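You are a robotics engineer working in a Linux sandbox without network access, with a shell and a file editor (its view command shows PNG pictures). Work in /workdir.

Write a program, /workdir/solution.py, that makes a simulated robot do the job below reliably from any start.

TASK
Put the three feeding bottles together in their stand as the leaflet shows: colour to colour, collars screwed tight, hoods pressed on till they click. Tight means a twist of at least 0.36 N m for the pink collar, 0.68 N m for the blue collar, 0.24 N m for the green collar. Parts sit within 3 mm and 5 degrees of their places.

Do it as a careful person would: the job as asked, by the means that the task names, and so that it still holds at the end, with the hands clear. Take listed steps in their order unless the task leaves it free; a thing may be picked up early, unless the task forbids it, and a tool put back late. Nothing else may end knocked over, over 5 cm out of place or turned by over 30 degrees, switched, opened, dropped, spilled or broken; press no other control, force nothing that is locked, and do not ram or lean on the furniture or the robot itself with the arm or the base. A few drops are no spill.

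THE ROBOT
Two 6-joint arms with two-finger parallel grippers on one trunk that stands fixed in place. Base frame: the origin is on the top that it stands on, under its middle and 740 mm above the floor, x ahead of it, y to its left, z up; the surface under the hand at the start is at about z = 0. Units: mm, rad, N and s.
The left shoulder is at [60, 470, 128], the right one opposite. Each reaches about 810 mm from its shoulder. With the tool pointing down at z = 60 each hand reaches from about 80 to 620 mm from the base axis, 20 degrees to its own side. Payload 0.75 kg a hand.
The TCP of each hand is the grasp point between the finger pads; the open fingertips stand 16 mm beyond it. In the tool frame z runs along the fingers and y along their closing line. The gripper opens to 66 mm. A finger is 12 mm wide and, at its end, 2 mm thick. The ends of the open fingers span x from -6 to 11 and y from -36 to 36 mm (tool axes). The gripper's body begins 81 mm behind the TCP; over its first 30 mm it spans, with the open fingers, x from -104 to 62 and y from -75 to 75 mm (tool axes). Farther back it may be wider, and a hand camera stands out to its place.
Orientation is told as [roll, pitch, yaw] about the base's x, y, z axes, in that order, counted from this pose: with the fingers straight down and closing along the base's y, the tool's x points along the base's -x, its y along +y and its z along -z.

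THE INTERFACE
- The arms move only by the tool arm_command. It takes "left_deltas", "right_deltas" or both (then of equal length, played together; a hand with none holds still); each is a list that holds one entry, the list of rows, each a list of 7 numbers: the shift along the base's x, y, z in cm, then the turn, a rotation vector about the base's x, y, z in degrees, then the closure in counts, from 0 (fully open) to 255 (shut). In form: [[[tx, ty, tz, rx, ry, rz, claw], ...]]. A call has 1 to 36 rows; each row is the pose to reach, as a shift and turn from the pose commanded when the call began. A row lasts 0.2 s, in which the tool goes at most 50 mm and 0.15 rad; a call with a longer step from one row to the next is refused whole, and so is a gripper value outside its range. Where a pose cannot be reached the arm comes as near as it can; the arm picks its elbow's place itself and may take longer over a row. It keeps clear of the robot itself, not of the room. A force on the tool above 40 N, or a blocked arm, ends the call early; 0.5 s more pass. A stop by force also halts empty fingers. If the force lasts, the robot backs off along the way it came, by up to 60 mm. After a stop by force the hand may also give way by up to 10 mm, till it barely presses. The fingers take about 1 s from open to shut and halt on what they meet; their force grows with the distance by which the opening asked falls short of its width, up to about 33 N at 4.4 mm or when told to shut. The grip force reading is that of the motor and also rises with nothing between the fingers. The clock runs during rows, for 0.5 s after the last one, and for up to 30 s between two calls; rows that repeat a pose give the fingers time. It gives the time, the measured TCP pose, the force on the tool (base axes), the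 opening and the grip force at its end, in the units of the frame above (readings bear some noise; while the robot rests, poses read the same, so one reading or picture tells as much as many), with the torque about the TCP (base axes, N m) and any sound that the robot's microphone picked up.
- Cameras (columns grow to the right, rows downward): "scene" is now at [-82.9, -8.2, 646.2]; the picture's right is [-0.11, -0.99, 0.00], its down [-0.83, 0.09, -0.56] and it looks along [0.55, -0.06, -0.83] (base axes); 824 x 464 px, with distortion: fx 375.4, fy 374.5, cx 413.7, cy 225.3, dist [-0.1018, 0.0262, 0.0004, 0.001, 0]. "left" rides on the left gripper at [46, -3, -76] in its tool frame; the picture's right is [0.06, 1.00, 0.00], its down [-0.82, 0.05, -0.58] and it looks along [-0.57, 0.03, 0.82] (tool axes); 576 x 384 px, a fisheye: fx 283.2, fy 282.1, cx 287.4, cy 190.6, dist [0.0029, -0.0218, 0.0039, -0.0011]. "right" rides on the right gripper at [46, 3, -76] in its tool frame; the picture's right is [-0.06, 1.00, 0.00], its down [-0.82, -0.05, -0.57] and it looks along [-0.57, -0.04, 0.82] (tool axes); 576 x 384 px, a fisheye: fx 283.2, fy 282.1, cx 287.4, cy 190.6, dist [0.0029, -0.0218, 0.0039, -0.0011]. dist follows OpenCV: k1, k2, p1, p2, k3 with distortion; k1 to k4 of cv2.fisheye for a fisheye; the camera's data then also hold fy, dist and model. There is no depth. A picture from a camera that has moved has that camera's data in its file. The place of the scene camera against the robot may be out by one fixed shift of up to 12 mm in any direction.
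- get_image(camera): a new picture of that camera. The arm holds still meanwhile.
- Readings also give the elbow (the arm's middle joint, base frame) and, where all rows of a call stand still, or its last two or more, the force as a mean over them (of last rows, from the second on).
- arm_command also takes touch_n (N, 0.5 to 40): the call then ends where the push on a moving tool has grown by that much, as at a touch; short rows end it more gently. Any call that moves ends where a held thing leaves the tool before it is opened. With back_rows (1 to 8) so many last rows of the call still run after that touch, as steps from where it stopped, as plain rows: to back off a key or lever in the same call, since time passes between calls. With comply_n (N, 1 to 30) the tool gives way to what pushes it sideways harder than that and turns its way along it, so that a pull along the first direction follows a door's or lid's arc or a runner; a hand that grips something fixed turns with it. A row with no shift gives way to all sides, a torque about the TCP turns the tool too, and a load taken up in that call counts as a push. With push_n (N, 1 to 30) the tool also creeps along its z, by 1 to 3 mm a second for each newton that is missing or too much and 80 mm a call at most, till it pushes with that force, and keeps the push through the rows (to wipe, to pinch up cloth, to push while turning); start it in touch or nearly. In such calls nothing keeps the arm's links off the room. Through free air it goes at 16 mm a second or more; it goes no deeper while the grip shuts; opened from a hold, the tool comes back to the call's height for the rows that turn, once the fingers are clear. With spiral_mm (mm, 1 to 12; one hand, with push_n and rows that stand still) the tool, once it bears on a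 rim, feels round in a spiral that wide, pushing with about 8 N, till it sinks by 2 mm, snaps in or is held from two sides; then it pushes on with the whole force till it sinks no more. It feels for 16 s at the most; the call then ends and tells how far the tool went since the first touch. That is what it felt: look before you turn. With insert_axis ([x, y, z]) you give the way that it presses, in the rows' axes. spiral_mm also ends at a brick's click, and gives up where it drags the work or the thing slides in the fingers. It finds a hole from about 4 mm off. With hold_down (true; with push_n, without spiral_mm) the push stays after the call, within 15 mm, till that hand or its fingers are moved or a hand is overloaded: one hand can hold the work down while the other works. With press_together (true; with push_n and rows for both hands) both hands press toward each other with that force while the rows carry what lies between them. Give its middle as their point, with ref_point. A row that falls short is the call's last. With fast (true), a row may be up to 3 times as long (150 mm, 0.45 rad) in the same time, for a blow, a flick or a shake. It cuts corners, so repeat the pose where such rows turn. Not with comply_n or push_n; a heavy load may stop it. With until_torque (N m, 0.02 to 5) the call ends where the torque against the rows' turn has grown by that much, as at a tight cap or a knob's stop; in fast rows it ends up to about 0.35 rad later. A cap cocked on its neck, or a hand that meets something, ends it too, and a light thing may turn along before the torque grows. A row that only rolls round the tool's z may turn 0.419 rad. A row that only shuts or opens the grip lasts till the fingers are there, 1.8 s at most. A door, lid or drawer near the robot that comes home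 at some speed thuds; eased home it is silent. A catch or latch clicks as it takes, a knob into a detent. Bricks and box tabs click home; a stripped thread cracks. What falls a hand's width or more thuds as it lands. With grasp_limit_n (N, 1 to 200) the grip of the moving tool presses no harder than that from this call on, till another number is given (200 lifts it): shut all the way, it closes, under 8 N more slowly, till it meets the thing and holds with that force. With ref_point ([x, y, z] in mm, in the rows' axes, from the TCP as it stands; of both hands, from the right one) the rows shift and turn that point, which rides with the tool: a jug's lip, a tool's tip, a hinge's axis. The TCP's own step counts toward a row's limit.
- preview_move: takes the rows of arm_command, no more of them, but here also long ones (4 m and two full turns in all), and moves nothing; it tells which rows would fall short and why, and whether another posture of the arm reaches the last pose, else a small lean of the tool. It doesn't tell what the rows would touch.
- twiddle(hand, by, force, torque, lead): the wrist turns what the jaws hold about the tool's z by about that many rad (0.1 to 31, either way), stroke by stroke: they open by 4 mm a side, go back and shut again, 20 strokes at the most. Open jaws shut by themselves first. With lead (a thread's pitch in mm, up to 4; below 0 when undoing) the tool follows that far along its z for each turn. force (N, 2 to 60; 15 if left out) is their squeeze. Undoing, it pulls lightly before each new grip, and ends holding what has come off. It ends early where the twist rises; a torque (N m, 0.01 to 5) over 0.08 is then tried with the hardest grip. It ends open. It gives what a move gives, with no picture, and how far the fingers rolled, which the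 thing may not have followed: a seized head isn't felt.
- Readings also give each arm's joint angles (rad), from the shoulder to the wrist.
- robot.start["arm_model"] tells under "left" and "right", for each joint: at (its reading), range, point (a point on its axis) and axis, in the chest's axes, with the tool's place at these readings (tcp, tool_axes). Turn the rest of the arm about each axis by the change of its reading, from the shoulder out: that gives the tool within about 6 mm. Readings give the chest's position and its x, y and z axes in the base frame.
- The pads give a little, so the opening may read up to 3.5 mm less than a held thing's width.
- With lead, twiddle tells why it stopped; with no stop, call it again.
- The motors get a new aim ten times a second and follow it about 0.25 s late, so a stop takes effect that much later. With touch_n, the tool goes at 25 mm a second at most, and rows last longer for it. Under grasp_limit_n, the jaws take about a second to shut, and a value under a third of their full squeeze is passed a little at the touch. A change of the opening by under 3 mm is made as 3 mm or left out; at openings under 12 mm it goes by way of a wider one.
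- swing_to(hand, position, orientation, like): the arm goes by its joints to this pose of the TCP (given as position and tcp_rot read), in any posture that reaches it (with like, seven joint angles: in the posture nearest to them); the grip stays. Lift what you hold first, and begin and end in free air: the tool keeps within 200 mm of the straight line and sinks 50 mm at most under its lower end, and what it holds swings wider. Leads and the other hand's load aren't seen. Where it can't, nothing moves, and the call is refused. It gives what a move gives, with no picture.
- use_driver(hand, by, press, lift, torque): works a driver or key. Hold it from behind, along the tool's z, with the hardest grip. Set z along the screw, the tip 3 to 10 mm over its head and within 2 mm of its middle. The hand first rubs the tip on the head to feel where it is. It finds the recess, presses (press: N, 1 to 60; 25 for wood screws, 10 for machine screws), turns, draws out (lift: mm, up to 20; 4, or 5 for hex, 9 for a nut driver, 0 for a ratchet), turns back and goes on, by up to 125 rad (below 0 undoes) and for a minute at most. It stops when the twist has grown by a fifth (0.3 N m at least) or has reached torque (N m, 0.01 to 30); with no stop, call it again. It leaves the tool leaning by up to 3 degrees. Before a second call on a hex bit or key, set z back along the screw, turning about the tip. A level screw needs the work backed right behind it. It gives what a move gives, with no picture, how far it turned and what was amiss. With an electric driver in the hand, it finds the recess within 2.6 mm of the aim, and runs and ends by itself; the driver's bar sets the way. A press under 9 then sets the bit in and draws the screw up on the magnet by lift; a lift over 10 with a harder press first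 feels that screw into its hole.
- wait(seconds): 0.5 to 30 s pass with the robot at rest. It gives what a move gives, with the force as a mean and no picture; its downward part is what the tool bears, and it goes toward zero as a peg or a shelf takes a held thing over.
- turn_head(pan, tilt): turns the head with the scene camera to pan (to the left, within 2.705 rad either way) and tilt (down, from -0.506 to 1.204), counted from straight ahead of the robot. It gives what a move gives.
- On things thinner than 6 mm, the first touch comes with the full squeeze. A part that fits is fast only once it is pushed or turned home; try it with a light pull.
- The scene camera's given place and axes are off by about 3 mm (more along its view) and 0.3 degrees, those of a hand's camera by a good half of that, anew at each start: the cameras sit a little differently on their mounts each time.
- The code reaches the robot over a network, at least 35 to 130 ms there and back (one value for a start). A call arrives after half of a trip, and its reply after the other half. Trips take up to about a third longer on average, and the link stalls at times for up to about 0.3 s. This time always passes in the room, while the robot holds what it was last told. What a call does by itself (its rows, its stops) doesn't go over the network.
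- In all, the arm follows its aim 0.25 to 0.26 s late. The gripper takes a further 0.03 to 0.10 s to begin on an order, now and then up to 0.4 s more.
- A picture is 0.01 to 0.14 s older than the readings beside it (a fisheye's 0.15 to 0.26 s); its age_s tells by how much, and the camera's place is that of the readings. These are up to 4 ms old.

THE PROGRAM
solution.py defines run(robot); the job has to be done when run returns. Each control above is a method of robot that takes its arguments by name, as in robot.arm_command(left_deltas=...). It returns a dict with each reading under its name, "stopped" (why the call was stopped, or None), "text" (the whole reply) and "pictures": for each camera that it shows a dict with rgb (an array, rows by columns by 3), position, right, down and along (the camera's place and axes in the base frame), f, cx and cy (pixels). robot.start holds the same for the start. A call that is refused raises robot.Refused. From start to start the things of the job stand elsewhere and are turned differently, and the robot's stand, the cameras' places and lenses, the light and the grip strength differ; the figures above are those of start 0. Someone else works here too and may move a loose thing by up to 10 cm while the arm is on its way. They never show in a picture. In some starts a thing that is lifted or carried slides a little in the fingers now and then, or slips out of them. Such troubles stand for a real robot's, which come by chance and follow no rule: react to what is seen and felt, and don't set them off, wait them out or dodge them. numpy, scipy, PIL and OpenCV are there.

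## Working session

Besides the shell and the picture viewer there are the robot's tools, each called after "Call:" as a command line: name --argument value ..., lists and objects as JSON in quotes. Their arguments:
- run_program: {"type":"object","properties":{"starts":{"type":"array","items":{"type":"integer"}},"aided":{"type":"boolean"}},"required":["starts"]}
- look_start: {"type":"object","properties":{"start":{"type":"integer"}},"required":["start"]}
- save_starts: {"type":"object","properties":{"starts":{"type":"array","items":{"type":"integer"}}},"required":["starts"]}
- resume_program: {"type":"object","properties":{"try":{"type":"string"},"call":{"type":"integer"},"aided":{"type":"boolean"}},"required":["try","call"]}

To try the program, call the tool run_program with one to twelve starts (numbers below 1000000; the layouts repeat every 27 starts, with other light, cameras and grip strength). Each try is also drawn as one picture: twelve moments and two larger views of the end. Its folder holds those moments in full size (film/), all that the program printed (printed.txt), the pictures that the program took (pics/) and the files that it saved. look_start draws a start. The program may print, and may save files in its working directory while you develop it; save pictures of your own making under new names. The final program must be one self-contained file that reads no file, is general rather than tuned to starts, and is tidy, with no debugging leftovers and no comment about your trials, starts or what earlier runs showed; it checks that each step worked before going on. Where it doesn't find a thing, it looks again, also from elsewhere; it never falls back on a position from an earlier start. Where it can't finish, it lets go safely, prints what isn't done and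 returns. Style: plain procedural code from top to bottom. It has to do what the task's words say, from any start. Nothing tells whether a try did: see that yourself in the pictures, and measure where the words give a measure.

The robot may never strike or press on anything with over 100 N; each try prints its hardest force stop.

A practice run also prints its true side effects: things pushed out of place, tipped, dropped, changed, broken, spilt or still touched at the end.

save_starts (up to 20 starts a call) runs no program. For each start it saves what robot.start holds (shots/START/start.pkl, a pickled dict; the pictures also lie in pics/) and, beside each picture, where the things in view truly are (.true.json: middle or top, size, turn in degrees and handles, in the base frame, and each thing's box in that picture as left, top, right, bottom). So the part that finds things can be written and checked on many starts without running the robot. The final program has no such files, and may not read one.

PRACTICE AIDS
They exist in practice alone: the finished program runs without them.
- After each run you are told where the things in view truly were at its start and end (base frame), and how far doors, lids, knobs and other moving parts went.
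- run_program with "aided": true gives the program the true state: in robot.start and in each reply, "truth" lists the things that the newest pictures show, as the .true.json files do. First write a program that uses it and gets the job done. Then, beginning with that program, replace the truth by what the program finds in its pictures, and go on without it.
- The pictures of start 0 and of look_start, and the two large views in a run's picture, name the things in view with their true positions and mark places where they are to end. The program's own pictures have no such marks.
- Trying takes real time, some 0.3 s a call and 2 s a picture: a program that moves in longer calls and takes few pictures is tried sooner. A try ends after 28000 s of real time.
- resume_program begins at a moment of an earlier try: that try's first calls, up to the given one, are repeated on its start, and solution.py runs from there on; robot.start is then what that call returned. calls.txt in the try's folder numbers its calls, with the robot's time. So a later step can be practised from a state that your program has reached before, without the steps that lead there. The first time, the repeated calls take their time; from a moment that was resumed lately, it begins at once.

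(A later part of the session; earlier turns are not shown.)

```bash
cd /workdir; ls; wc -l src/*; cat build.sh; grep -n "FAKE" /tmp/f8/out.txt | head -20
```

```text
__pycache__
build.sh
cal.pkl
cal.py
calib.pkl
camlib.py
dev.py
ed.py
errfit.py
exp.py
exp1.py
fake.py
ins.py
kin.py
last.sh
layouts.txt
lg.sh
lib.py
mkcal.py
mont.py
moved.py
pics
poses.pkl
prof.py
replay.py
runs
shots
show.py
smoke.py
solution.py
src
src_020
src_022
st1.pkl
st2.pkl
st3.pkl
start0
study.py
t1.py
t10.py
t11.py
t12.py
t13.py
t2.py
t20.py
t21.py
t22.py
t23.py
t24.py
t25.py
t26.py
t27.py
t3.py
t30.py
t31.py
t32.py
t33.py
t34.py
t35.py
t36.py
t37.py
t38.py
t39.py
t4.py
t40.py
t41.py
t42.py
t43.py
t44.py
t45.py
t46.py
t47.py
t48.py
t49.py
t5.py
t50.py
t6.py
t7.py
t8.py
t9.py
tp.py
tracer.py
tv.py
v
vis.py
why.py
   178 src/p1_geom.py
   216 src/p2_motion.py
   389 src/p3_see.py
   241 src/p4_find.py
   401 src/p5_plan.py
   660 src/p6_skills.py
   210 src/p7_job.py
  2295 total
#!/bin/sh
# sh build.sh [dev]
cd /workdir; cat src/p[1-7]*.py > solution.py
[ "$1" = dev ] && printf '\n\nimport sys\nsys.path.insert(0, "/workdir")\nimport tracer\ntracer.install(globals())\n' >> solution.py
python3 -m py_compile solution.py && wc -l solution.py
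409:FAKE: HIT left pink hood 610
410:FAKE: HIT left pink hood 610
411:FAKE: HIT left pink hood 611
412:FAKE: HIT left pink hood 611
474:FAKE: HIT right blue hood 674
```

```bash
cd /workdir; cat tracer.py; cat src/p1*.py
```

```text
"""Development only: logs calls and steps of the program, with comparison to the truth when aided."""
import sys,os,pickle,time,traceback,numpy as np
np.set_printoptions(precision=1,suppress=True,linewidth=200,floatmode='fixed')
STATE='THINGS ROOM ERRORS GAINS MOUNT COMMAND CLAW SLIDING TRIM HELD READING ADRIFT NOT_FOUND CHANCE MISFIRES'.split()
KNOWN={'stops so far','stopped','text','clock','truth','pictures','arm_model','heard','chest position','chest axes','head pan, tilt'}
VARIANTS=[{'HOOK_SPIN':0},{'HOOK_LEAN':21},{'HOOK_PULL':2.5},{'HOOK_PULL':8}]
class Rec:
    def __init__(s,robot,n=0):
        s.r=robot; s.start=robot.start; s.Refused=robot.Refused; s.n=n; s.f=open('log.pkl','wb'); s.truth={}; s.clock=0
        pickle.dump(('start',{},robot.start,n),s.f)
    def __getattr__(s,name):
        def f(**k):
            s.n+=1
            try: r=getattr(s.r,name)(**k)
            except s.Refused as e:
                pickle.dump((name,k,{'refused':str(e)},s.n),s.f); print('      ? %d refused %s %s'%(s.n,name,str(e)[:200])); raise
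            odd=[k for k in r if k not in KNOWN and not k.startswith(('stopped in','left_','right_','taken','left joints allow','right joints allow'))]
            if odd or 'out of reach' in r.get('text',''): print('      ? %d %s %s'%(s.n,name,[(k,str(r[k])[:150]) for k in odd]),[l[:200] for l in r.get('text','').split('\n') if 'reach' in l])
            q=dict(r,text=r.get('text','') if r.get('stopped') or r.get('heard') or odd else '',pictures={c:{a:b for a,b in p.items() if a!='rgb'} for c,p in r.get('pictures',{}).items()})
            pickle.dump((name,k,q,s.n),s.f); s.f.flush()
            s.clock=r.get('clock',s.clock)
            if name=='get_image':
                for t in r.get('truth') or []:
                    if 'size' in t: s.truth.setdefault(t['name'],[]); s.truth[t['name']]=[(n,u) for n,u in s.truth[t['name']] if n>s.n-3]+[(s.n,t)]
            if r.get('stopped') or r.get('heard'): print('      ! %d %s | %s'%(s.n,r.get('stopped'),r.get('heard')))
            return r
        return f
def install(G):
    R={'depth':0}
    def true_of(t,fresh=4):
        r=R['r']
        if t['kind']=='ring':
            c=r.truth.get('bottle stand')
            if not c: return ''
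            u=c[-1][1]; d=np.array([np.cos(np.radians(u['yaw'])),np.sin(np.radians(u['yaw'])),0]); k=['pink','blue','green'].index(t['colour'])-1
            return ' err %s'%(t['foot']-(np.array(u['centre'])+85*k*d-[0,0,6]))
        c=[u for n,u in r.truth.get(G['name_of'](t).replace('bottle','feeding bottle'),[]) if n>r.n-fresh]
        if not c: return ''
        m=G['middle_of'](t); u=min(c,key=lambda u:np.linalg.norm(m-u['centre']))
        return ' err %s true z %.0f tilt %s yaw %.0f'%(m-u['centre'],u['centre'][2],u['tilt'],u['yaw'])
    def show(a):
        if isinstance(a,dict) and 'kind' in a: return '<%s %s %.0f°%s>'%(G['name_of'](a),a['foot'],G['lean_of'](a['axis']),' in '+a['ring'] if a['ring'] else '')
        if isinstance(a,dict) and 'turner' in a: return 'plan(%s tilt %d first %.0f stroke %d hold h%d tilt %.0f merit %.0f)'%(a['turner'],a['tilt'],a['first'],a['stroke'],a['hold_height'],G['lean_of'](-a['hold_axes'][:,2]),a['hold_merit'])
        if isinstance(a,np.ndarray) and a.shape==(3,3): return 'axes(tilt %.0f head %.0f)'%(G['lean_of'](-a[:,2]),np.degrees(np.arctan2(-a[0,1],a[1,1])))
        if isinstance(a,(list,tuple)) and a and isinstance(a[0],dict): return '[views]' if 'rgb' in a[0] else ' '.join(map(show,a))
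        if isinstance(a,dict): return '{}'
        if isinstance(a,(float,np.floating)): return '%.2f'%a
        if callable(a) and not isinstance(a,Rec): return a.__name__
        return '' if isinstance(a,Rec) else str(a)
    def say(*a): print('%4d %5.0f'%(R['r'].n,R['r'].clock),' '*R['depth'],*a,flush=True)
    def wrap(name,before=True,after=None):
        f=G.get(name)
        if f is None: return
        def g(*a,**k):
            if before: say(name,*[show(x) for x in a])
            R['depth']+=1; t=time.process_time()
            try: r=f(*a,**k)
            except Exception as e:
                if after and not before: say(name,'X',after(None,*a))
                raise
            finally: R['depth']-=1
            if after:
                s=after(r,*a)
                if s: say(name,'->',s,'(cpu %.0f)'%(time.process_time()-t) if time.process_time()-t>4 else '')
            return r
        g.__name__=name; G[name]=g
    RD=G['READING']
    F=lambda h:'F %s w %.1f'%(np.array(RD[h+'_force']),RD[h+'_width'])
    def all_things(r,*a): return 'missing %s\n'%G['missing']()+'\n'.join('            '+show(t)+true_of(t,99) for t in G['THINGS'])
    for n in 'transfer carry_stand screw_collar press_hood put_back move_aside pick_up put_down put_in'.split(): wrap(n)
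    wrap('calibrate',False,all_things); wrap('look_around',True,all_things)
    wrap('best_stand_place',False,lambda r,d:show(r) if r else 'none')
    wrap('search',False,lambda r,*a:'missing %s'%G['missing']())
    wrap('refit',False,lambda r,p,v:show(p)+true_of(p)+' sup %.2f'%G['support']([p],v[:1])[0])
    wrap('check_hold',False,lambda r,h,v:(lambda p,f,a:'%s in tool %s %s sup %.2f w %.1f'%(show(p)+true_of(p),f,a*57.3,G['support']([p],[v])[0],RD[h+'_width']))(*G['HELD'][h][0]) if G['HELD'][h] else '')
    wrap('settle',False,lambda r,rb,h,*a:'%s %s'%(r,F(h)))
    wrap('lower',False,lambda r,rb,h,g,ht:'%s (aim %.0f) off %s %s'%(show(r),ht,(G['HELD'][h][0][0]['foot']-g['foot'])[:2],F(h)) if G['HELD'][h] else '')
    wrap('wiggle',False,lambda r,rb,h,g,*a:'%s off %s %s'%(show(r),(G['HELD'][h][0][0]['foot']-g['foot'])[:2],F(h)))
    wrap('seat_seen',False,lambda r,p,c,v,*a:'' if r is None else 'off %s lean %.1f seat-nominal %s sup %s%s'%(p['foot']-r['foot'],G['lean_of'](p['axis']),r['foot']-G['seat_of'](p['kind'],G['ring_of'](c))['foot'],' '.join('%.2f/%.1f'%G['support']([p],[u]) for u in v),true_of(p)))
    wrap('command_anew',False,lambda r,rb,h,q:'%s off %s'%(h,G['pose_now'](h)[0]-G['forward'](G['ARM'][h],q)[0]))
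    wrap('watching_joints',False,lambda r,h,*a:'none' if r is None else '' if np.abs(r-G['joints_now'](h)).max()<0.03 else '%s %s %s'%(h,G['forward'](G['ARM'][h],r)[0],show(G['forward'](G['ARM'][h],r)[1])))
    wrap('find_again',False,lambda r,p,v:show(p)+' => '+(show(r)+true_of(r) if r else 'none'))
    wrap('ease',False,lambda r,rb,h,p,t,a:'miss %s turn %.1f %s'%(t-G['point_now'](h,p),np.degrees(np.linalg.norm(G['turn_vector'](a@G['pose_now'](h)[1].T))),F(h)))
    wrap('pressing_pose',False,lambda r,*a:'%s %s'%(r[0],show(r[2])) if r else '')
    drive=G['drive']
    def traced_drive(robot,commands,*a,**k):
        r=drive(robot,commands,*a,**k); f=sys._getframe(1)
        if f.f_code.co_name=='press_hood': h=f.f_locals['hand']; say('push',f.f_locals['push'],'tip',G['point_now'](h,G['FINGER_END'])-f.f_locals['top'],F(h))
        return r
    G['drive']=traced_drive
    hook_on=G['hook_on']; STD={k:G[k] for k in G if k.startswith('HOOK_')}
    def hook_trials(robot,hand,seat,attempt):
        part=G['HELD'][hand][0][0]; variants=[{}]
        if VARIANTS and not part.get('trials'):
            part['trials']=True; k=R['v']=R.get('v',int(RD['left_position'][0]*10))+1
            variants=[VARIANTS[(k+i)%len(VARIANTS)] for i in range(3)]+[{}]
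        for i,v in enumerate(variants):
            G.update(STD); G.update(v); say('hook_on',v,'attempt',attempt); R['depth']+=1
            try: hook_on(robot,hand,seat,attempt+(i%2 if v else 0))
            finally: R['depth']-=1; G.update(STD)
            G['track_held'](hand); say('hooked',v,'height %.1f'%(part['foot'][2]-seat['foot'][2]))
            if G['heard_click']() or i==len(variants)-1: return
            seat=G['sight'](robot,hand,seat)
            if not G['is_lined_up'](part,seat): return
            G['lift'](robot,hand,12)
    G['hook_on']=hook_trials
    attempt=G['attempt']
    def noting(robot,step,*a):
        def f(robot,*a):
            try: step(robot,*a)
            except (G['Setback'],robot.Refused): raise
            except Exception: print('BUG',traceback.format_exc()); raise
        return attempt(robot,f,*a)
    G['attempt']=noting
    G['TIME_ALLOWED']=G.get('LIMIT',1300)
    wrap('close_on',False,lambda r,rb,h,k,s:'%s %s %s'%(h,k,F(h)) if k!='collar' or abs(RD[h+'_width']-54.3)>1 else '')
    wrap('check_seated',False,lambda r,p,g,v:str(r))
    wrap('follow_stand',False,lambda r,v,s:(lambda x:' '.join(true_of(t) for t in G['rings']()[::2]) if x else '')(R['r'].truth and len(G['rings']())==3 and not any(t['kind']=='ring' for t in G['carried']())))
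    def stroke(r,rb,plan,c):
        h=plan['turner']; o=G['OTHER'][h]
        return 'turned %.0f head %.0f/%s own %.2f hold %.2f wary %s z %.1f %s hold %s'%(c['turned'],G['heading_now'](h,plan['first']),show(r),G['twist_on'](h,c),G['twist_on'](o,c),c.get('wary'),(G['pose_now'](h)[0]+G['pose_now'](h)[1]@G['GRIP_POINT'])[2],F(h),F(o))
    wrap('screw_stroke',False,stroke)
    persist=G['persist']
    def checkpointed(robot,step,*a):
        if R.get('saved')!=R['r'].n:
            R['saved']=R['r'].n; RD.pop('pictures',None); pickle.dump({k:G[k] for k in STATE},open('ck%04d.pkl'%R['r'].n,'wb'))
        return persist(robot,step,*a)
    G['persist']=checkpointed
    run=G['run']
    def traced(robot):
        out=sys.stdout; sys.stdout=open('out.txt','w'); n=0
        if os.path.exists('/workdir/resume.txt'):
            path=open('/workdir/resume.txt').read().strip(); n=int(path[-8:-4])
            for k,v in pickle.load(open(path,'rb')).items():
                if k=='ERRORS': G['correct_cameras'](v,[])
                elif isinstance(v,list): G[k][:]=v
                elif isinstance(v,(dict,set)): G[k].update(v)
                else: G[k]=v
            G['survey']=lambda robot:None
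        R['r']=r=Rec(robot,n)
        try: run(r)
        except Exception: traceback.print_exc(file=sys.stdout); print('CRASH',traceback.format_exc().split('\n')[-2],file=out)
        say('END',G['left_to_do']())
        sys.stdout.close(); sys.stdout=out
        print('setbacks',open('out.txt').read().count('Setback:'),'bugs',open('out.txt').read().count('BUG'),'undone',len(G['left_to_do']()))
    G['run']=traced
"""Assembles three feeding bottles in their stand: bottles, teats, collars, hoods."""
from contextlib import suppress
from functools import lru_cache
from itertools import product

import cv2
import numpy as np
from scipy.optimize import linear_sum_assignment
from scipy.sparse.csgraph import dijkstra
from scipy.spatial.transform import Rotation

cv2.setNumThreads(1)

# ---------------------------------------------------------------- geometry

UP = np.array([0.0, 0.0, 1.0])
LEVEL = np.eye(3)
FINGERS_DOWN = np.diag([-1.0, 1.0, -1.0])
HANDS = ("left", "right")
OTHER = {"left": "right", "right": "left"}


def unit(v):
    return v / (np.linalg.norm(v, axis=-1, keepdims=True) + 1e-12)


def about(axis, angle):
    """Rotation matrices about a coordinate axis, for any array of angles."""
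    m = np.zeros(np.shape(angle) + (3, 3))
    i, j = (axis + 1) % 3, (axis + 2) % 3
    m[..., axis, axis] = 1
    m[..., i, i] = m[..., j, j] = np.cos(angle)
    m[..., j, i] = np.sin(angle)
    m[..., i, j] = -np.sin(angle)
    return m


def turn(vector):
    return cv2.Rodrigues(np.asarray(vector, float))[0]


def turn_vector(matrix):
    return Rotation.from_matrix(matrix).as_rotvec()


def frame_of(axis):
    """The smallest rotation that takes the vertical to this axis."""
    if axis[2] < -0.9999:
        return np.diag([1.0, -1.0, -1.0])
    k = np.array([[0, 0, axis[0]], [0, 0, axis[1]], [-axis[0], -axis[1], 0]])
    return np.eye(3) + k + k @ k / (1 + axis[2])


def lean_of(axis):
    return np.degrees(np.arccos(np.clip(axis[2], -1, 1)))


def tool_axes(heading, tilt):
    """Tool axes with the fingers leaning by tilt from straight down toward a heading (degrees)."""
    return about(2, np.radians(heading)) @ about(1, -np.radians(tilt)) @ FINGERS_DOWN


def combinations(*values):
    return [v.ravel() for v in np.meshgrid(*values, indexing="ij")]


# ---------------------------------------------------------------- the arms

UPPER_ARM, ELBOW_OFFSET, FOREARM, WRIST_TO_TCP = 305.85, 0.19596, 300.0, 199.8
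JOINT_LOW = np.array([-2.6, -1.5, 0.5, -2.6, 0.22, -2.75])
JOINT_HIGH = np.array([2.6, 1.195, 2.8, 2.6, 2.08, 2.75])


def arm_model(hand, error=np.zeros(18)):
    """An arm with errors of its joints (0:6), its foot (6:12) and its camera mount (12:18)."""
    side = 1.0 if hand == "left" else -1.0
    return {"sense": -side, "offset": error[:6], "foot": turn(error[9:12]),
            "shoulder": np.array([60.0, 470.0 * side, 128.0]) + error[6:9],
            "camera_shift": error[12:15], "camera_turn": turn(error[15:18])}


AS_READ = {hand: arm_model(hand) for hand in HANDS}
ARM = dict(AS_READ)


def forward(arm, joints):
    """TCP, tool axes, elbow and wrist for any array of joint readings."""
    q = np.moveaxis(joints + arm["offset"], -1, 0)
    waist = arm["foot"] @ about(2, arm["sense"] * q[0])
    elbow = arm["shoulder"] + (waist @ about(1, q[1] + ELBOW_OFFSET))[..., 2] * UPPER_ARM
    fore = waist @ about(1, q[1] + q[2])
    wrist = elbow + fore[..., 2] * FOREARM
    axes = fore @ about(2, arm["sense"] * q[3]) @ about(1, q[4]) @ about(2, arm["sense"] * q[5])
    return wrist + axes[..., 2] * WRIST_TO_TCP, axes, elbow, wrist


def inverse(arm, tcp, axes):
    """Joint readings for any array of poses; out of reach, the arm is stretched toward them."""
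    w = (tcp - axes[..., 2] * WRIST_TO_TCP - arm["shoulder"]) @ arm["foot"]
    d = np.clip(np.linalg.norm(w, axis=-1), 50, UPPER_ARM + FOREARM - 0.01)
    waist = np.arctan2(w[..., 1], w[..., 0])
    slope = np.arctan2(np.hypot(w[..., 0], w[..., 1]), w[..., 2])
    upper = slope - np.arccos((UPPER_ARM ** 2 + d * d - FOREARM ** 2) / (2 * UPPER_ARM * d))
    fore = slope + np.arccos((FOREARM ** 2 + d * d - UPPER_ARM ** 2) / (2 * FOREARM * d))
    m = np.swapaxes(arm["foot"] @ about(2, waist) @ about(1, fore), -1, -2) @ axes
    q = [arm["sense"] * waist, upper - ELBOW_OFFSET, fore - upper + ELBOW_OFFSET,
         arm["sense"] * np.arctan2(m[..., 1, 2], m[..., 0, 2]),
         np.arccos(np.clip(m[..., 2, 2], -1, 1)),
         arm["sense"] * np.arctan2(m[..., 2, 1], -m[..., 2, 0])]
    return np.stack(q, -1) - arm["offset"]


def joint_room(joints):
    """How far the nearest joint is from the end of the range that is used (rad)."""
    return np.minimum(joints - JOINT_LOW, JOINT_HIGH - joints).min(-1)


def jacobian(arm, joints):
    tcp, axes, elbow, wrist = forward(arm, joints)
    pivots = np.array([arm["shoulder"]] * 2 + [elbow] + [wrist] * 3)
    steps = forward(arm, joints + 1e-5 * np.eye(6))[1] @ axes.T
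    spins = np.stack([steps[:, 2, 1], steps[:, 0, 2], steps[:, 1, 0]], 1) / 1e-5
    return np.vstack([np.cross(spins, tcp - pivots).T, spins.T])


# ---------------------------------------------------------------- room to move

# Balls (x, y, z, radius) that cover the hand in tool axes; a finger's y counts from its pad.
FINGER_BALLS = np.array([
    [3.5, 0.5, 12, 4.5], [3, 2, 3, 6.5], [3, 4, -8, 8.5], [-3, 7, -21, 8.5], [10, 7, -21, 8.5],
    [-6, 11, -36, 11], [14, 11, -36, 11], [-7, 14, -53, 13], [16, 14, -53, 13], [3, 14, -68, 17]])
BODY_BALLS = np.array([
    [0, -56, -95, 23], [0, -28, -95, 23], [0, 0, -95, 23], [0, 28, -95, 23], [0, 56, -95, 23],
    [47, 0, -85, 17], [-82, 0, -105, 32], [-42, 0, -118, 24], [0, 0, -130, 36],
    [0, 0, -167, 40], [0, 0, -200, 36]])
FOREARM_BALLS = np.array([[0.87, 32], [0.73, 34], [0.59, 32], [0.45, 30], [0.31, 34], [0.17, 44], [0, 52]])
UPPER_ARM_BALLS = np.array([[295, 38], [260, 27], [230, 26], [200, 26], [170, 26], [135, 28], [40, 60]])
ON_FINGERS, ON_LINKS = 2 * len(FINGER_BALLS), len(FOREARM_BALLS) + len(UPPER_ARM_BALLS)


def arm_balls(hand, joints, opening, load=np.zeros((0, 4))):
    """Centres and radii of the balls that cover the fingers, the hand, the links and a load."""
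    arm = ARM[hand]
    finger = FINGER_BALLS + [0, opening / 2, 0, 0]
    local = np.vstack([finger, finger * [1, -1, 1, 1], load, BODY_BALLS])
    tcp, axes, elbow, wrist = forward(arm, joints)
    elbow, wrist = elbow[..., None, :], wrist[..., None, :]
    q = np.moveaxis(joints + arm["offset"], -1, 0)
    bar = (arm["foot"] @ about(2, arm["sense"] * q[0]) @ about(1, q[1]))[..., None, :, 2]
    centres = [tcp[..., None, :] + local[:, :3] @ np.swapaxes(axes, -1, -2),
               elbow + FOREARM_BALLS[:, :1] * (wrist - elbow),
               arm["shoulder"] + UPPER_ARM_BALLS[:, :1] * bar]
    radii = [local[:, 3], FOREARM_BALLS[:, 1], UPPER_ARM_BALLS[:, 1]]
    return np.concatenate(centres, -2), np.concatenate(radii)


def cylinder_distances(points, cylinders):
    """Distance from each point to the nearest of some cylinders: rows of centre, axis, radius, half length."""
    flat = points.reshape(-1, 3).astype(np.float32).T
    square, least = np.sum(flat ** 2, 0), np.full(flat.shape[1], 1e6, np.float32)
    for row in cylinders.astype(np.float32):
        centre, axis = row[:3], row[3:6]
        along = axis @ flat - axis @ centre
        out = np.sqrt(np.maximum(square - (2 * centre) @ flat + centre @ centre - along ** 2, 0)) - row[6]
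        least = np.minimum(least, np.maximum(out, 0) ** 2 + np.maximum(np.abs(along) - row[7], 0) ** 2)
    return np.sqrt(least).reshape(points.shape[:-1])


def box_distances(points, box):
    centre, axes, half = box
    d = np.abs((points - centre) @ axes) - half
    return np.linalg.norm(np.maximum(d, 0), axis=-1) + np.minimum(d.max(-1), 0)


def ball_gaps(centres, radii, others, other_radii):
    """The least gap between each set of balls and one other set."""
    square = np.sum(centres ** 2, -1)[..., None] - 2 * centres @ others.T + np.sum(others ** 2, 1)
    return (np.sqrt(np.maximum(square, 0)) - radii[:, None] - other_radii).min((-1, -2))
```

```bash
cd /workdir; cat src/p2*.py; sed -n 395,415p /tmp/f8/out.txt | cut -c1-200; sed -n 465,478p /tmp/f8/out.txt | cut -c1-200
```

```text
# ---------------------------------------------------------------- moving the arms

STIFFNESS = np.array([43, 265, 227, 10.5, 37, 10.4]) * 1000     # N mm per rad
OUT_OF_REACH = "out of reach"
READING = {}    # the newest readings
COMMAND = {}    # per hand: the joints last commanded
CLAW = {}       # per hand: the closure last commanded
SLIDING = {}    # per hand: the way each joint last moved
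TRIM = {}       # per hand: the fine correction in force
ADRIFT = set()  # the hands whose command is known only roughly, since a stop
SOUNDS = []     # what the microphone has picked up


class Setback(Exception):
    """A step didn't work; the job goes on from what is seen then."""


def unless_stopped(reason):
    if reason:
        raise Setback(reason)


def read_pose(hand):
    axes = Rotation.from_euler("xyz", READING[hand + "_tcp_rot"]).as_matrix() @ FINGERS_DOWN
    return np.array(READING[hand + "_position"], float), axes


def joints_at(hand, tcp, axes):
    """The joint readings, sharpened by a pose read with them."""
    q = np.delete(np.array(READING[hand + "_joint angles"], float), 2)
    p, r = forward(AS_READ[hand], q)[:2]
    weight = np.array([0.01, 0.01, 0.01, 1, 1, 1])
    j = jacobian(AS_READ[hand], q) * weight[:, None]
    miss = np.concatenate([tcp - p, turn_vector(axes @ r.T)]) * weight
    return q + np.linalg.solve(j.T @ j + np.eye(6), j.T @ miss)


def joints_now(hand):
    return joints_at(hand, *read_pose(hand))


def pose_now(hand):
    return forward(ARM[hand], joints_now(hand))[:2]


def opening_now(hand):
    return READING[hand + "_width"]


def claw_for(opening):
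    return float(np.clip((66 - opening) / 0.26, 0, 255))


def joint_lag(hand, joints):
    """By how much the soft joints sag, and half the band within which friction holds them."""
    tcp, _, _, wrist = forward(AS_READ[hand], joints)
    reach = np.linalg.norm(((tcp + wrist) / 2 - AS_READ[hand]["shoulder"])[..., :2], axis=-1)
    load = ((reach - 100) / 520)[..., None]
    sag = np.array([0, -0.002, -0.0097, 0, -0.0016, 0]) + load * [0, -0.022, 0, 0, 0, 0]
    return sag, np.array([0.0054, 0, 0.008, 0.0036, 0.0024, 0.0063]) + load * [0, 0.0145, 0, 0, 0, 0]


def with_lead(hand, path, force=None):
    """Joint commands under which the arm follows a path, and presses with a force if given."""
    sag, band = joint_lag(hand, path)
    commands, last = path + sag + TRIM[hand], joints_now(hand)
    for i, q in enumerate(path):
        moves = np.abs(q - last) > 0.0015
        SLIDING[hand] = np.where(moves, np.sign(q - last), SLIDING[hand])
        last = np.where(moves, q, last)
        commands[i] += SLIDING[hand] * band[i]
        if force is not None:
            commands[i] += np.broadcast_to(force, (len(path), 3))[i] @ jacobian(ARM[hand], q)[:3] / STIFFNESS
    return commands


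def step_sizes(hand, path, shift, swing):
    """The steps of a joint path, in units of the given shift (mm) or swing (rad) of the tool."""
    tcp, axes = forward(AS_READ[hand], path)[:2]
    cosine = (np.sum(axes[1:] * axes[:-1], (1, 2)) - 1) / 2
    return np.max([np.linalg.norm(np.diff(tcp, axis=0), axis=1) / shift,
                   np.arccos(np.clip(cosine, -1, 1)) / swing,
                   np.abs(np.diff(path, axis=0)).max(1) / (1.6 * swing)], 0)


def resample(rows, places):
    return np.stack([np.interp(places, np.arange(len(rows)), c) for c in rows.T], 1)


def paced(hand, corners, shift=42, swing=0.13):
    """Rows along a joint path, at most this shift and swing apart and gentle at both ends."""
    fine = resample(np.array(corners), np.linspace(0, len(corners) - 1, 12 * len(corners) - 11))
    gone = np.concatenate([[0], np.cumsum(step_sizes(hand, fine, shift, swing) + 1e-9)])
    n = int(gone[-1] + 2.3)
    pace = np.minimum(1, np.minimum(0.5 * np.arange(1, n + 1), 0.36 * np.arange(n, 0, -1)))
    return resample(fine, np.interp(np.cumsum(pace) / pace.sum() * gone[-1], gone, np.arange(len(fine))))


def lose_command(hand):
    """Notes that an arm has been told to stay where it is, which it does by a command that makes up for its sag."""
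    joints = joints_now(hand)
    COMMAND[hand] = joints + joint_lag(hand, joints)[0]
    ADRIFT.add(hand)


def drive(robot, commands, rest=1, claws=None, **options):
    """Plays joint commands on one hand or both; gives the reason if they ended early."""
    n = max(len(c) for c in commands.values()) + rest
    paths = {h: resample(np.vstack([COMMAND[h], c]), np.arange(n + 1)) for h, c in commands.items()}
    places = np.arange(n + 1.0)
    for _ in range(3):
        sizes = np.max([step_sizes(h, resample(p, places), 47, 0.142) for h, p in paths.items()], 0)
        places = np.hstack([0] + [np.linspace(a, b, int(size) + 2)[1:] for a, b, size in zip(places, places[1:], sizes)])
    for chunk in np.array_split(places[1:], (len(places) + 34) // 36):
        rows = {}
        for hand, path in paths.items():
            tcp, axes = forward(AS_READ[hand], np.vstack([COMMAND[hand], resample(path, chunk)]))[:2]
            claw = [CLAW[hand] if claws is None else claws[min(int(np.ceil(c)), len(claws)) - 1] for c in chunk]
            rows[hand + "_deltas"] = [np.column_stack([
                (tcp[1:] - tcp[0]) / 10, np.degrees(turn_vector(axes[1:] @ axes[0].T)), claw]).tolist()]
        reply = robot.arm_command(**rows, **options)
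        READING.update(reply)
        SOUNDS.append(str(reply.get("heard") or ""))
        for hand, path in paths.items():
            COMMAND[hand], CLAW[hand] = resample(path, chunk[-1:])[0], rows[hand + "_deltas"][0][-1][6]
        if reply["stopped"] or OUT_OF_REACH in reply["text"]:
            for hand in HANDS if reply["stopped"] else paths:
                lose_command(hand)
            return reply["stopped"] or OUT_OF_REACH
    return None


def command_anew(robot, hand, joints):
    """Sends an arm to nearby joints by an absolute command, on which later shifts can build."""
    command = with_lead(hand, joints[None])[0]
    tcp, axes = forward(AS_READ[hand], command)[:2]
    angles = Rotation.from_matrix(axes @ FINGERS_DOWN).as_euler("xyz")
    with suppress(robot.Refused):
        READING.update(robot.swing_to(hand=hand, position=tcp.tolist(), orientation=angles.tolist(),
                                      like=list(READING[hand + "_joint angles"])))
        COMMAND[hand] = command
        ADRIFT.discard(hand)


def line_to(hand, tcp, axes, step=8):
    """The joints along a straight line from the hand's pose to the given one."""
    p, r = pose_now(hand)
    swing = turn_vector(axes @ r.T)
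    n = int(max(np.linalg.norm(tcp - p) / step, np.linalg.norm(swing) / 0.05)) + 1
    t = np.arange(n + 1)[:, None] / n
    return inverse(ARM[hand], p + t * (tcp - p), Rotation.from_rotvec(t * swing).as_matrix() @ r)


def glide(robot, hand, tcp, axes, step=16, rest=1):
    """Moves the hand straight to a pose."""
    return drive(robot, {hand: with_lead(hand, paced(hand, line_to(hand, tcp, axes), step))}, rest)


def nudge(robot, hand, change, rows=1):
    """Turns some joints a little from the command in force, and leaves the others as they are."""
    change = change * (np.abs(change) > 0.001)
    way = np.where(change != 0, np.sign(change), SLIDING[hand])
    start = COMMAND[hand] + 0.85 * (way - SLIDING[hand]) * joint_lag(hand, joints_now(hand))[1]
    SLIDING[hand] = way
    return drive(robot, {hand: np.linspace(start, start + change, rows + 1)[1:]})


def point_now(hand, point):
    tcp, axes = pose_now(hand)
    return tcp + axes @ point


def point_slopes(hand, joints, point):
    """How a point that rides with the tool shifts, and the tool turns, with each joint."""
    j = jacobian(ARM[hand], joints)
    return np.vstack([j[:3] + np.cross(j[3:].T, forward(ARM[hand], joints)[1] @ point).T, j[3:]])


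def settle(robot, hand, point, target, within, tries, height_within=2.5):
    """Brings a point that rides with the tool to a target, mainly by the light wrist joints; gives the miss."""
    for attempt in range(tries + 1):
        miss = target - point_now(hand, point)
        if attempt == tries or (np.linalg.norm(miss[:2]) < within and abs(miss[2]) < height_within):
            return miss
        freedom = np.array([0.5 if np.linalg.norm(miss[:2]) > 3 else 0, 0, 0.6, 1, 1, 0])
        j = point_slopes(hand, joints_now(hand), point)[:3] * freedom
        change = freedom * (j.T @ np.linalg.solve(j @ j.T + 400 * np.eye(3), np.clip(miss, -8, 8)))
        TRIM[hand] = TRIM[hand] + change
        nudge(robot, hand, change)


def ease(robot, hand, point, target, axes):
    """A short, slow move of a point that rides with the tool, without the shoulder, whose friction is the worst."""
    start = joints = joints_now(hand)
    weights = np.array([1, 1, 1, 50, 50, 50])
    for _ in range(5):
        tcp, turned = forward(ARM[hand], joints)[:2]
        miss = weights * np.concatenate([target - tcp - turned @ point, turn_vector(axes @ turned.T)])
        j = weights[:, None] * point_slopes(hand, joints, point) * [1, 0, 1, 1, 1, 1]
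        joints = joints + np.linalg.solve(j.T @ j + 100 * np.eye(6), j.T @ miss)
    unless_stopped(nudge(robot, hand, joints - start, int(step_sizes(hand, np.array([start, joints]), 4, 0.08)[0]) + 1))


def set_grip(robot, hand, claw, limit=200):
    CLAW[hand] = claw
    return drive(robot, {hand: COMMAND[hand][None]}, grasp_limit_n=limit)


def wake(robot):
    """Gives both arms a known command, a little above where they are."""
    for hand in HANDS:
        CLAW[hand], SLIDING[hand], TRIM[hand] = 0, np.zeros(6), np.zeros(6)
        lose_command(hand)
        command_anew(robot, hand, inverse(AS_READ[hand], read_pose(hand)[0] + 5 * UP, FINGERS_DOWN))
 594   737    hooked {'HOOK_LEAN': 21} height 0.1
 597   737    follow_stand ->  err [ 0.4  0.7 -0.6]  err [ 1.0  0.6 -0.8] 
 597   737    check_hold -> <blue hood [474.7 -59.9 145.3] 4°> err [ 0.8  0.4 -0.9] true z 170 tilt 4 yaw 0 in tool [16.5  0.1 15.5] [-50.0  -0.1 -27.9] sup 1.00 w 53.0 
 597   737    seat_seen -> off [-2.4  1.7  0.1] lean 4.4 seat-nominal [-0.2 -0.3 -0.0] sup 1.00/0.6 1.00/0.2 0.98/0.5 err [ 0.8  0.4 -0.9] true z 170 tilt 4 yaw 0 
 598   739    hook_on {} attempt 0
 601   742     settle -> [-0.4  0.8  0.9] F [0.0 0.0 0.0] w 53.0 
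 603   744     settle -> [ 0.8 -1.2  0.1] F [0.0 0.0 0.0] w 53.0 
 604   746     ease -> miss [-0.3 -0.1  0.0] turn 0.1 F [0.0 0.0 0.0] w 53.0 
 605   748     ease -> miss [ 2.3 -1.9 -0.4] turn 3.8 F [0.0 0.0 0.0] w 53.0 
 606   749     ease -> miss [ 2.1 -2.2 -2.0] turn 4.3 F [0.0 0.0 1.0] w 53.0 
 606   749    hooked {} height 0.0
 609   749    follow_stand ->  err [ 0.4  0.8 -0.6]  err [ 1.0  0.7 -0.8] 
 609   749    check_hold -> <blue hood [475.1 -59.2 145.2] 3°> err [ 0.8  0.5 -0.9] true z 170 tilt 3 yaw 0 in tool [16.6  0.2 15.4] [-50.1  -0.2 -27.7] sup 1.00 w 53.0 
 609   749    seat_seen -> off [-2.0  2.1  0.1] lean 3.4 seat-nominal [-0.1 -0.3  0.0] sup 1.00/0.5 1.00/0.2 0.99/0.6 err [ 0.9  0.5 -0.9] true z 170 tilt 3 yaw 0 
FAKE: HIT left pink hood 610
FAKE: HIT left pink hood 610
FAKE: HIT left pink hood 611
FAKE: HIT left pink hood 611
 614   753    follow_stand ->  err [ 0.2  0.9 -0.4]  err [ 0.8  0.8 -0.6] 
 614   753     seat_seen -> off [ 0.2  0.0 -0.0] lean 0.1 seat-nominal [-0.2 -0.3  0.1] sup 1.00/0.5 1.00/0.3 1.00/0.6 err [ 0.6  0.7 -0.6] true z 170 tilt 0 yaw 0 
 614   753    check_seated -> True 
 665   801     settle -> [-0.4  0.2  1.2] F [0.0 0.0 0.0] w 53.0 
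 666   802     settle -> [-0.1  1.1 -0.8] F [0.0 0.0 0.0] w 53.0 
 667   803     ease -> miss [-0.5  0.6  0.2] turn 0.2 F [0.0 0.0 0.0] w 53.0 
 668   805     ease -> miss [ 2.2  0.8 -0.1] turn 6.6 F [0.0 0.0 0.0] w 53.0 
 669   806     ease -> miss [ 2.0  0.6 -2.0] turn 7.0 F [0.0 0.0 1.2] w 53.0 
 669   806    hooked {} height -0.0
 672   806    follow_stand ->  err [ 0.9  0.8 -0.4]  err [ 1.5  0.6 -0.6] 
 672   806    check_hold -> <green hood [560.2 -61.3 145.3] 5°> err [ 1.1  1.3 -0.8] true z 170 tilt 5 yaw 0 in tool [15.2 -0.1 17.0] [-46.4  -0.0 -33.6] sup 1.00 w 53.0 
 672   806    seat_seen -> off [-2.0 -0.5  0.0] lean 5.0 seat-nominal [-0.1  0.5 -0.4] sup 1.00/0.6 1.00/0.2 1.00/0.4 err [ 1.1  1.4 -0.8] true z 170 tilt 5 yaw 0 
FAKE: HIT right blue hood 674
 677   810    follow_stand ->  err [ 0.7  0.7 -0.4]  err [ 1.3  0.6 -0.6] 
 677   810     seat_seen -> off [ 0.3 -0.2 -0.1] lean 0.3 seat-nominal [-0.1  0.3 -0.0] sup 1.00/0.7 1.00/0.3 1.00/0.5 err [ 0.8  1.0 -0.6] true z 170 tilt 0 yaw 0 
 677   810    check_seated -> True 
 677   810  press_hood  <green hood [562.1 -61.3 145.7] 0° in green>
```

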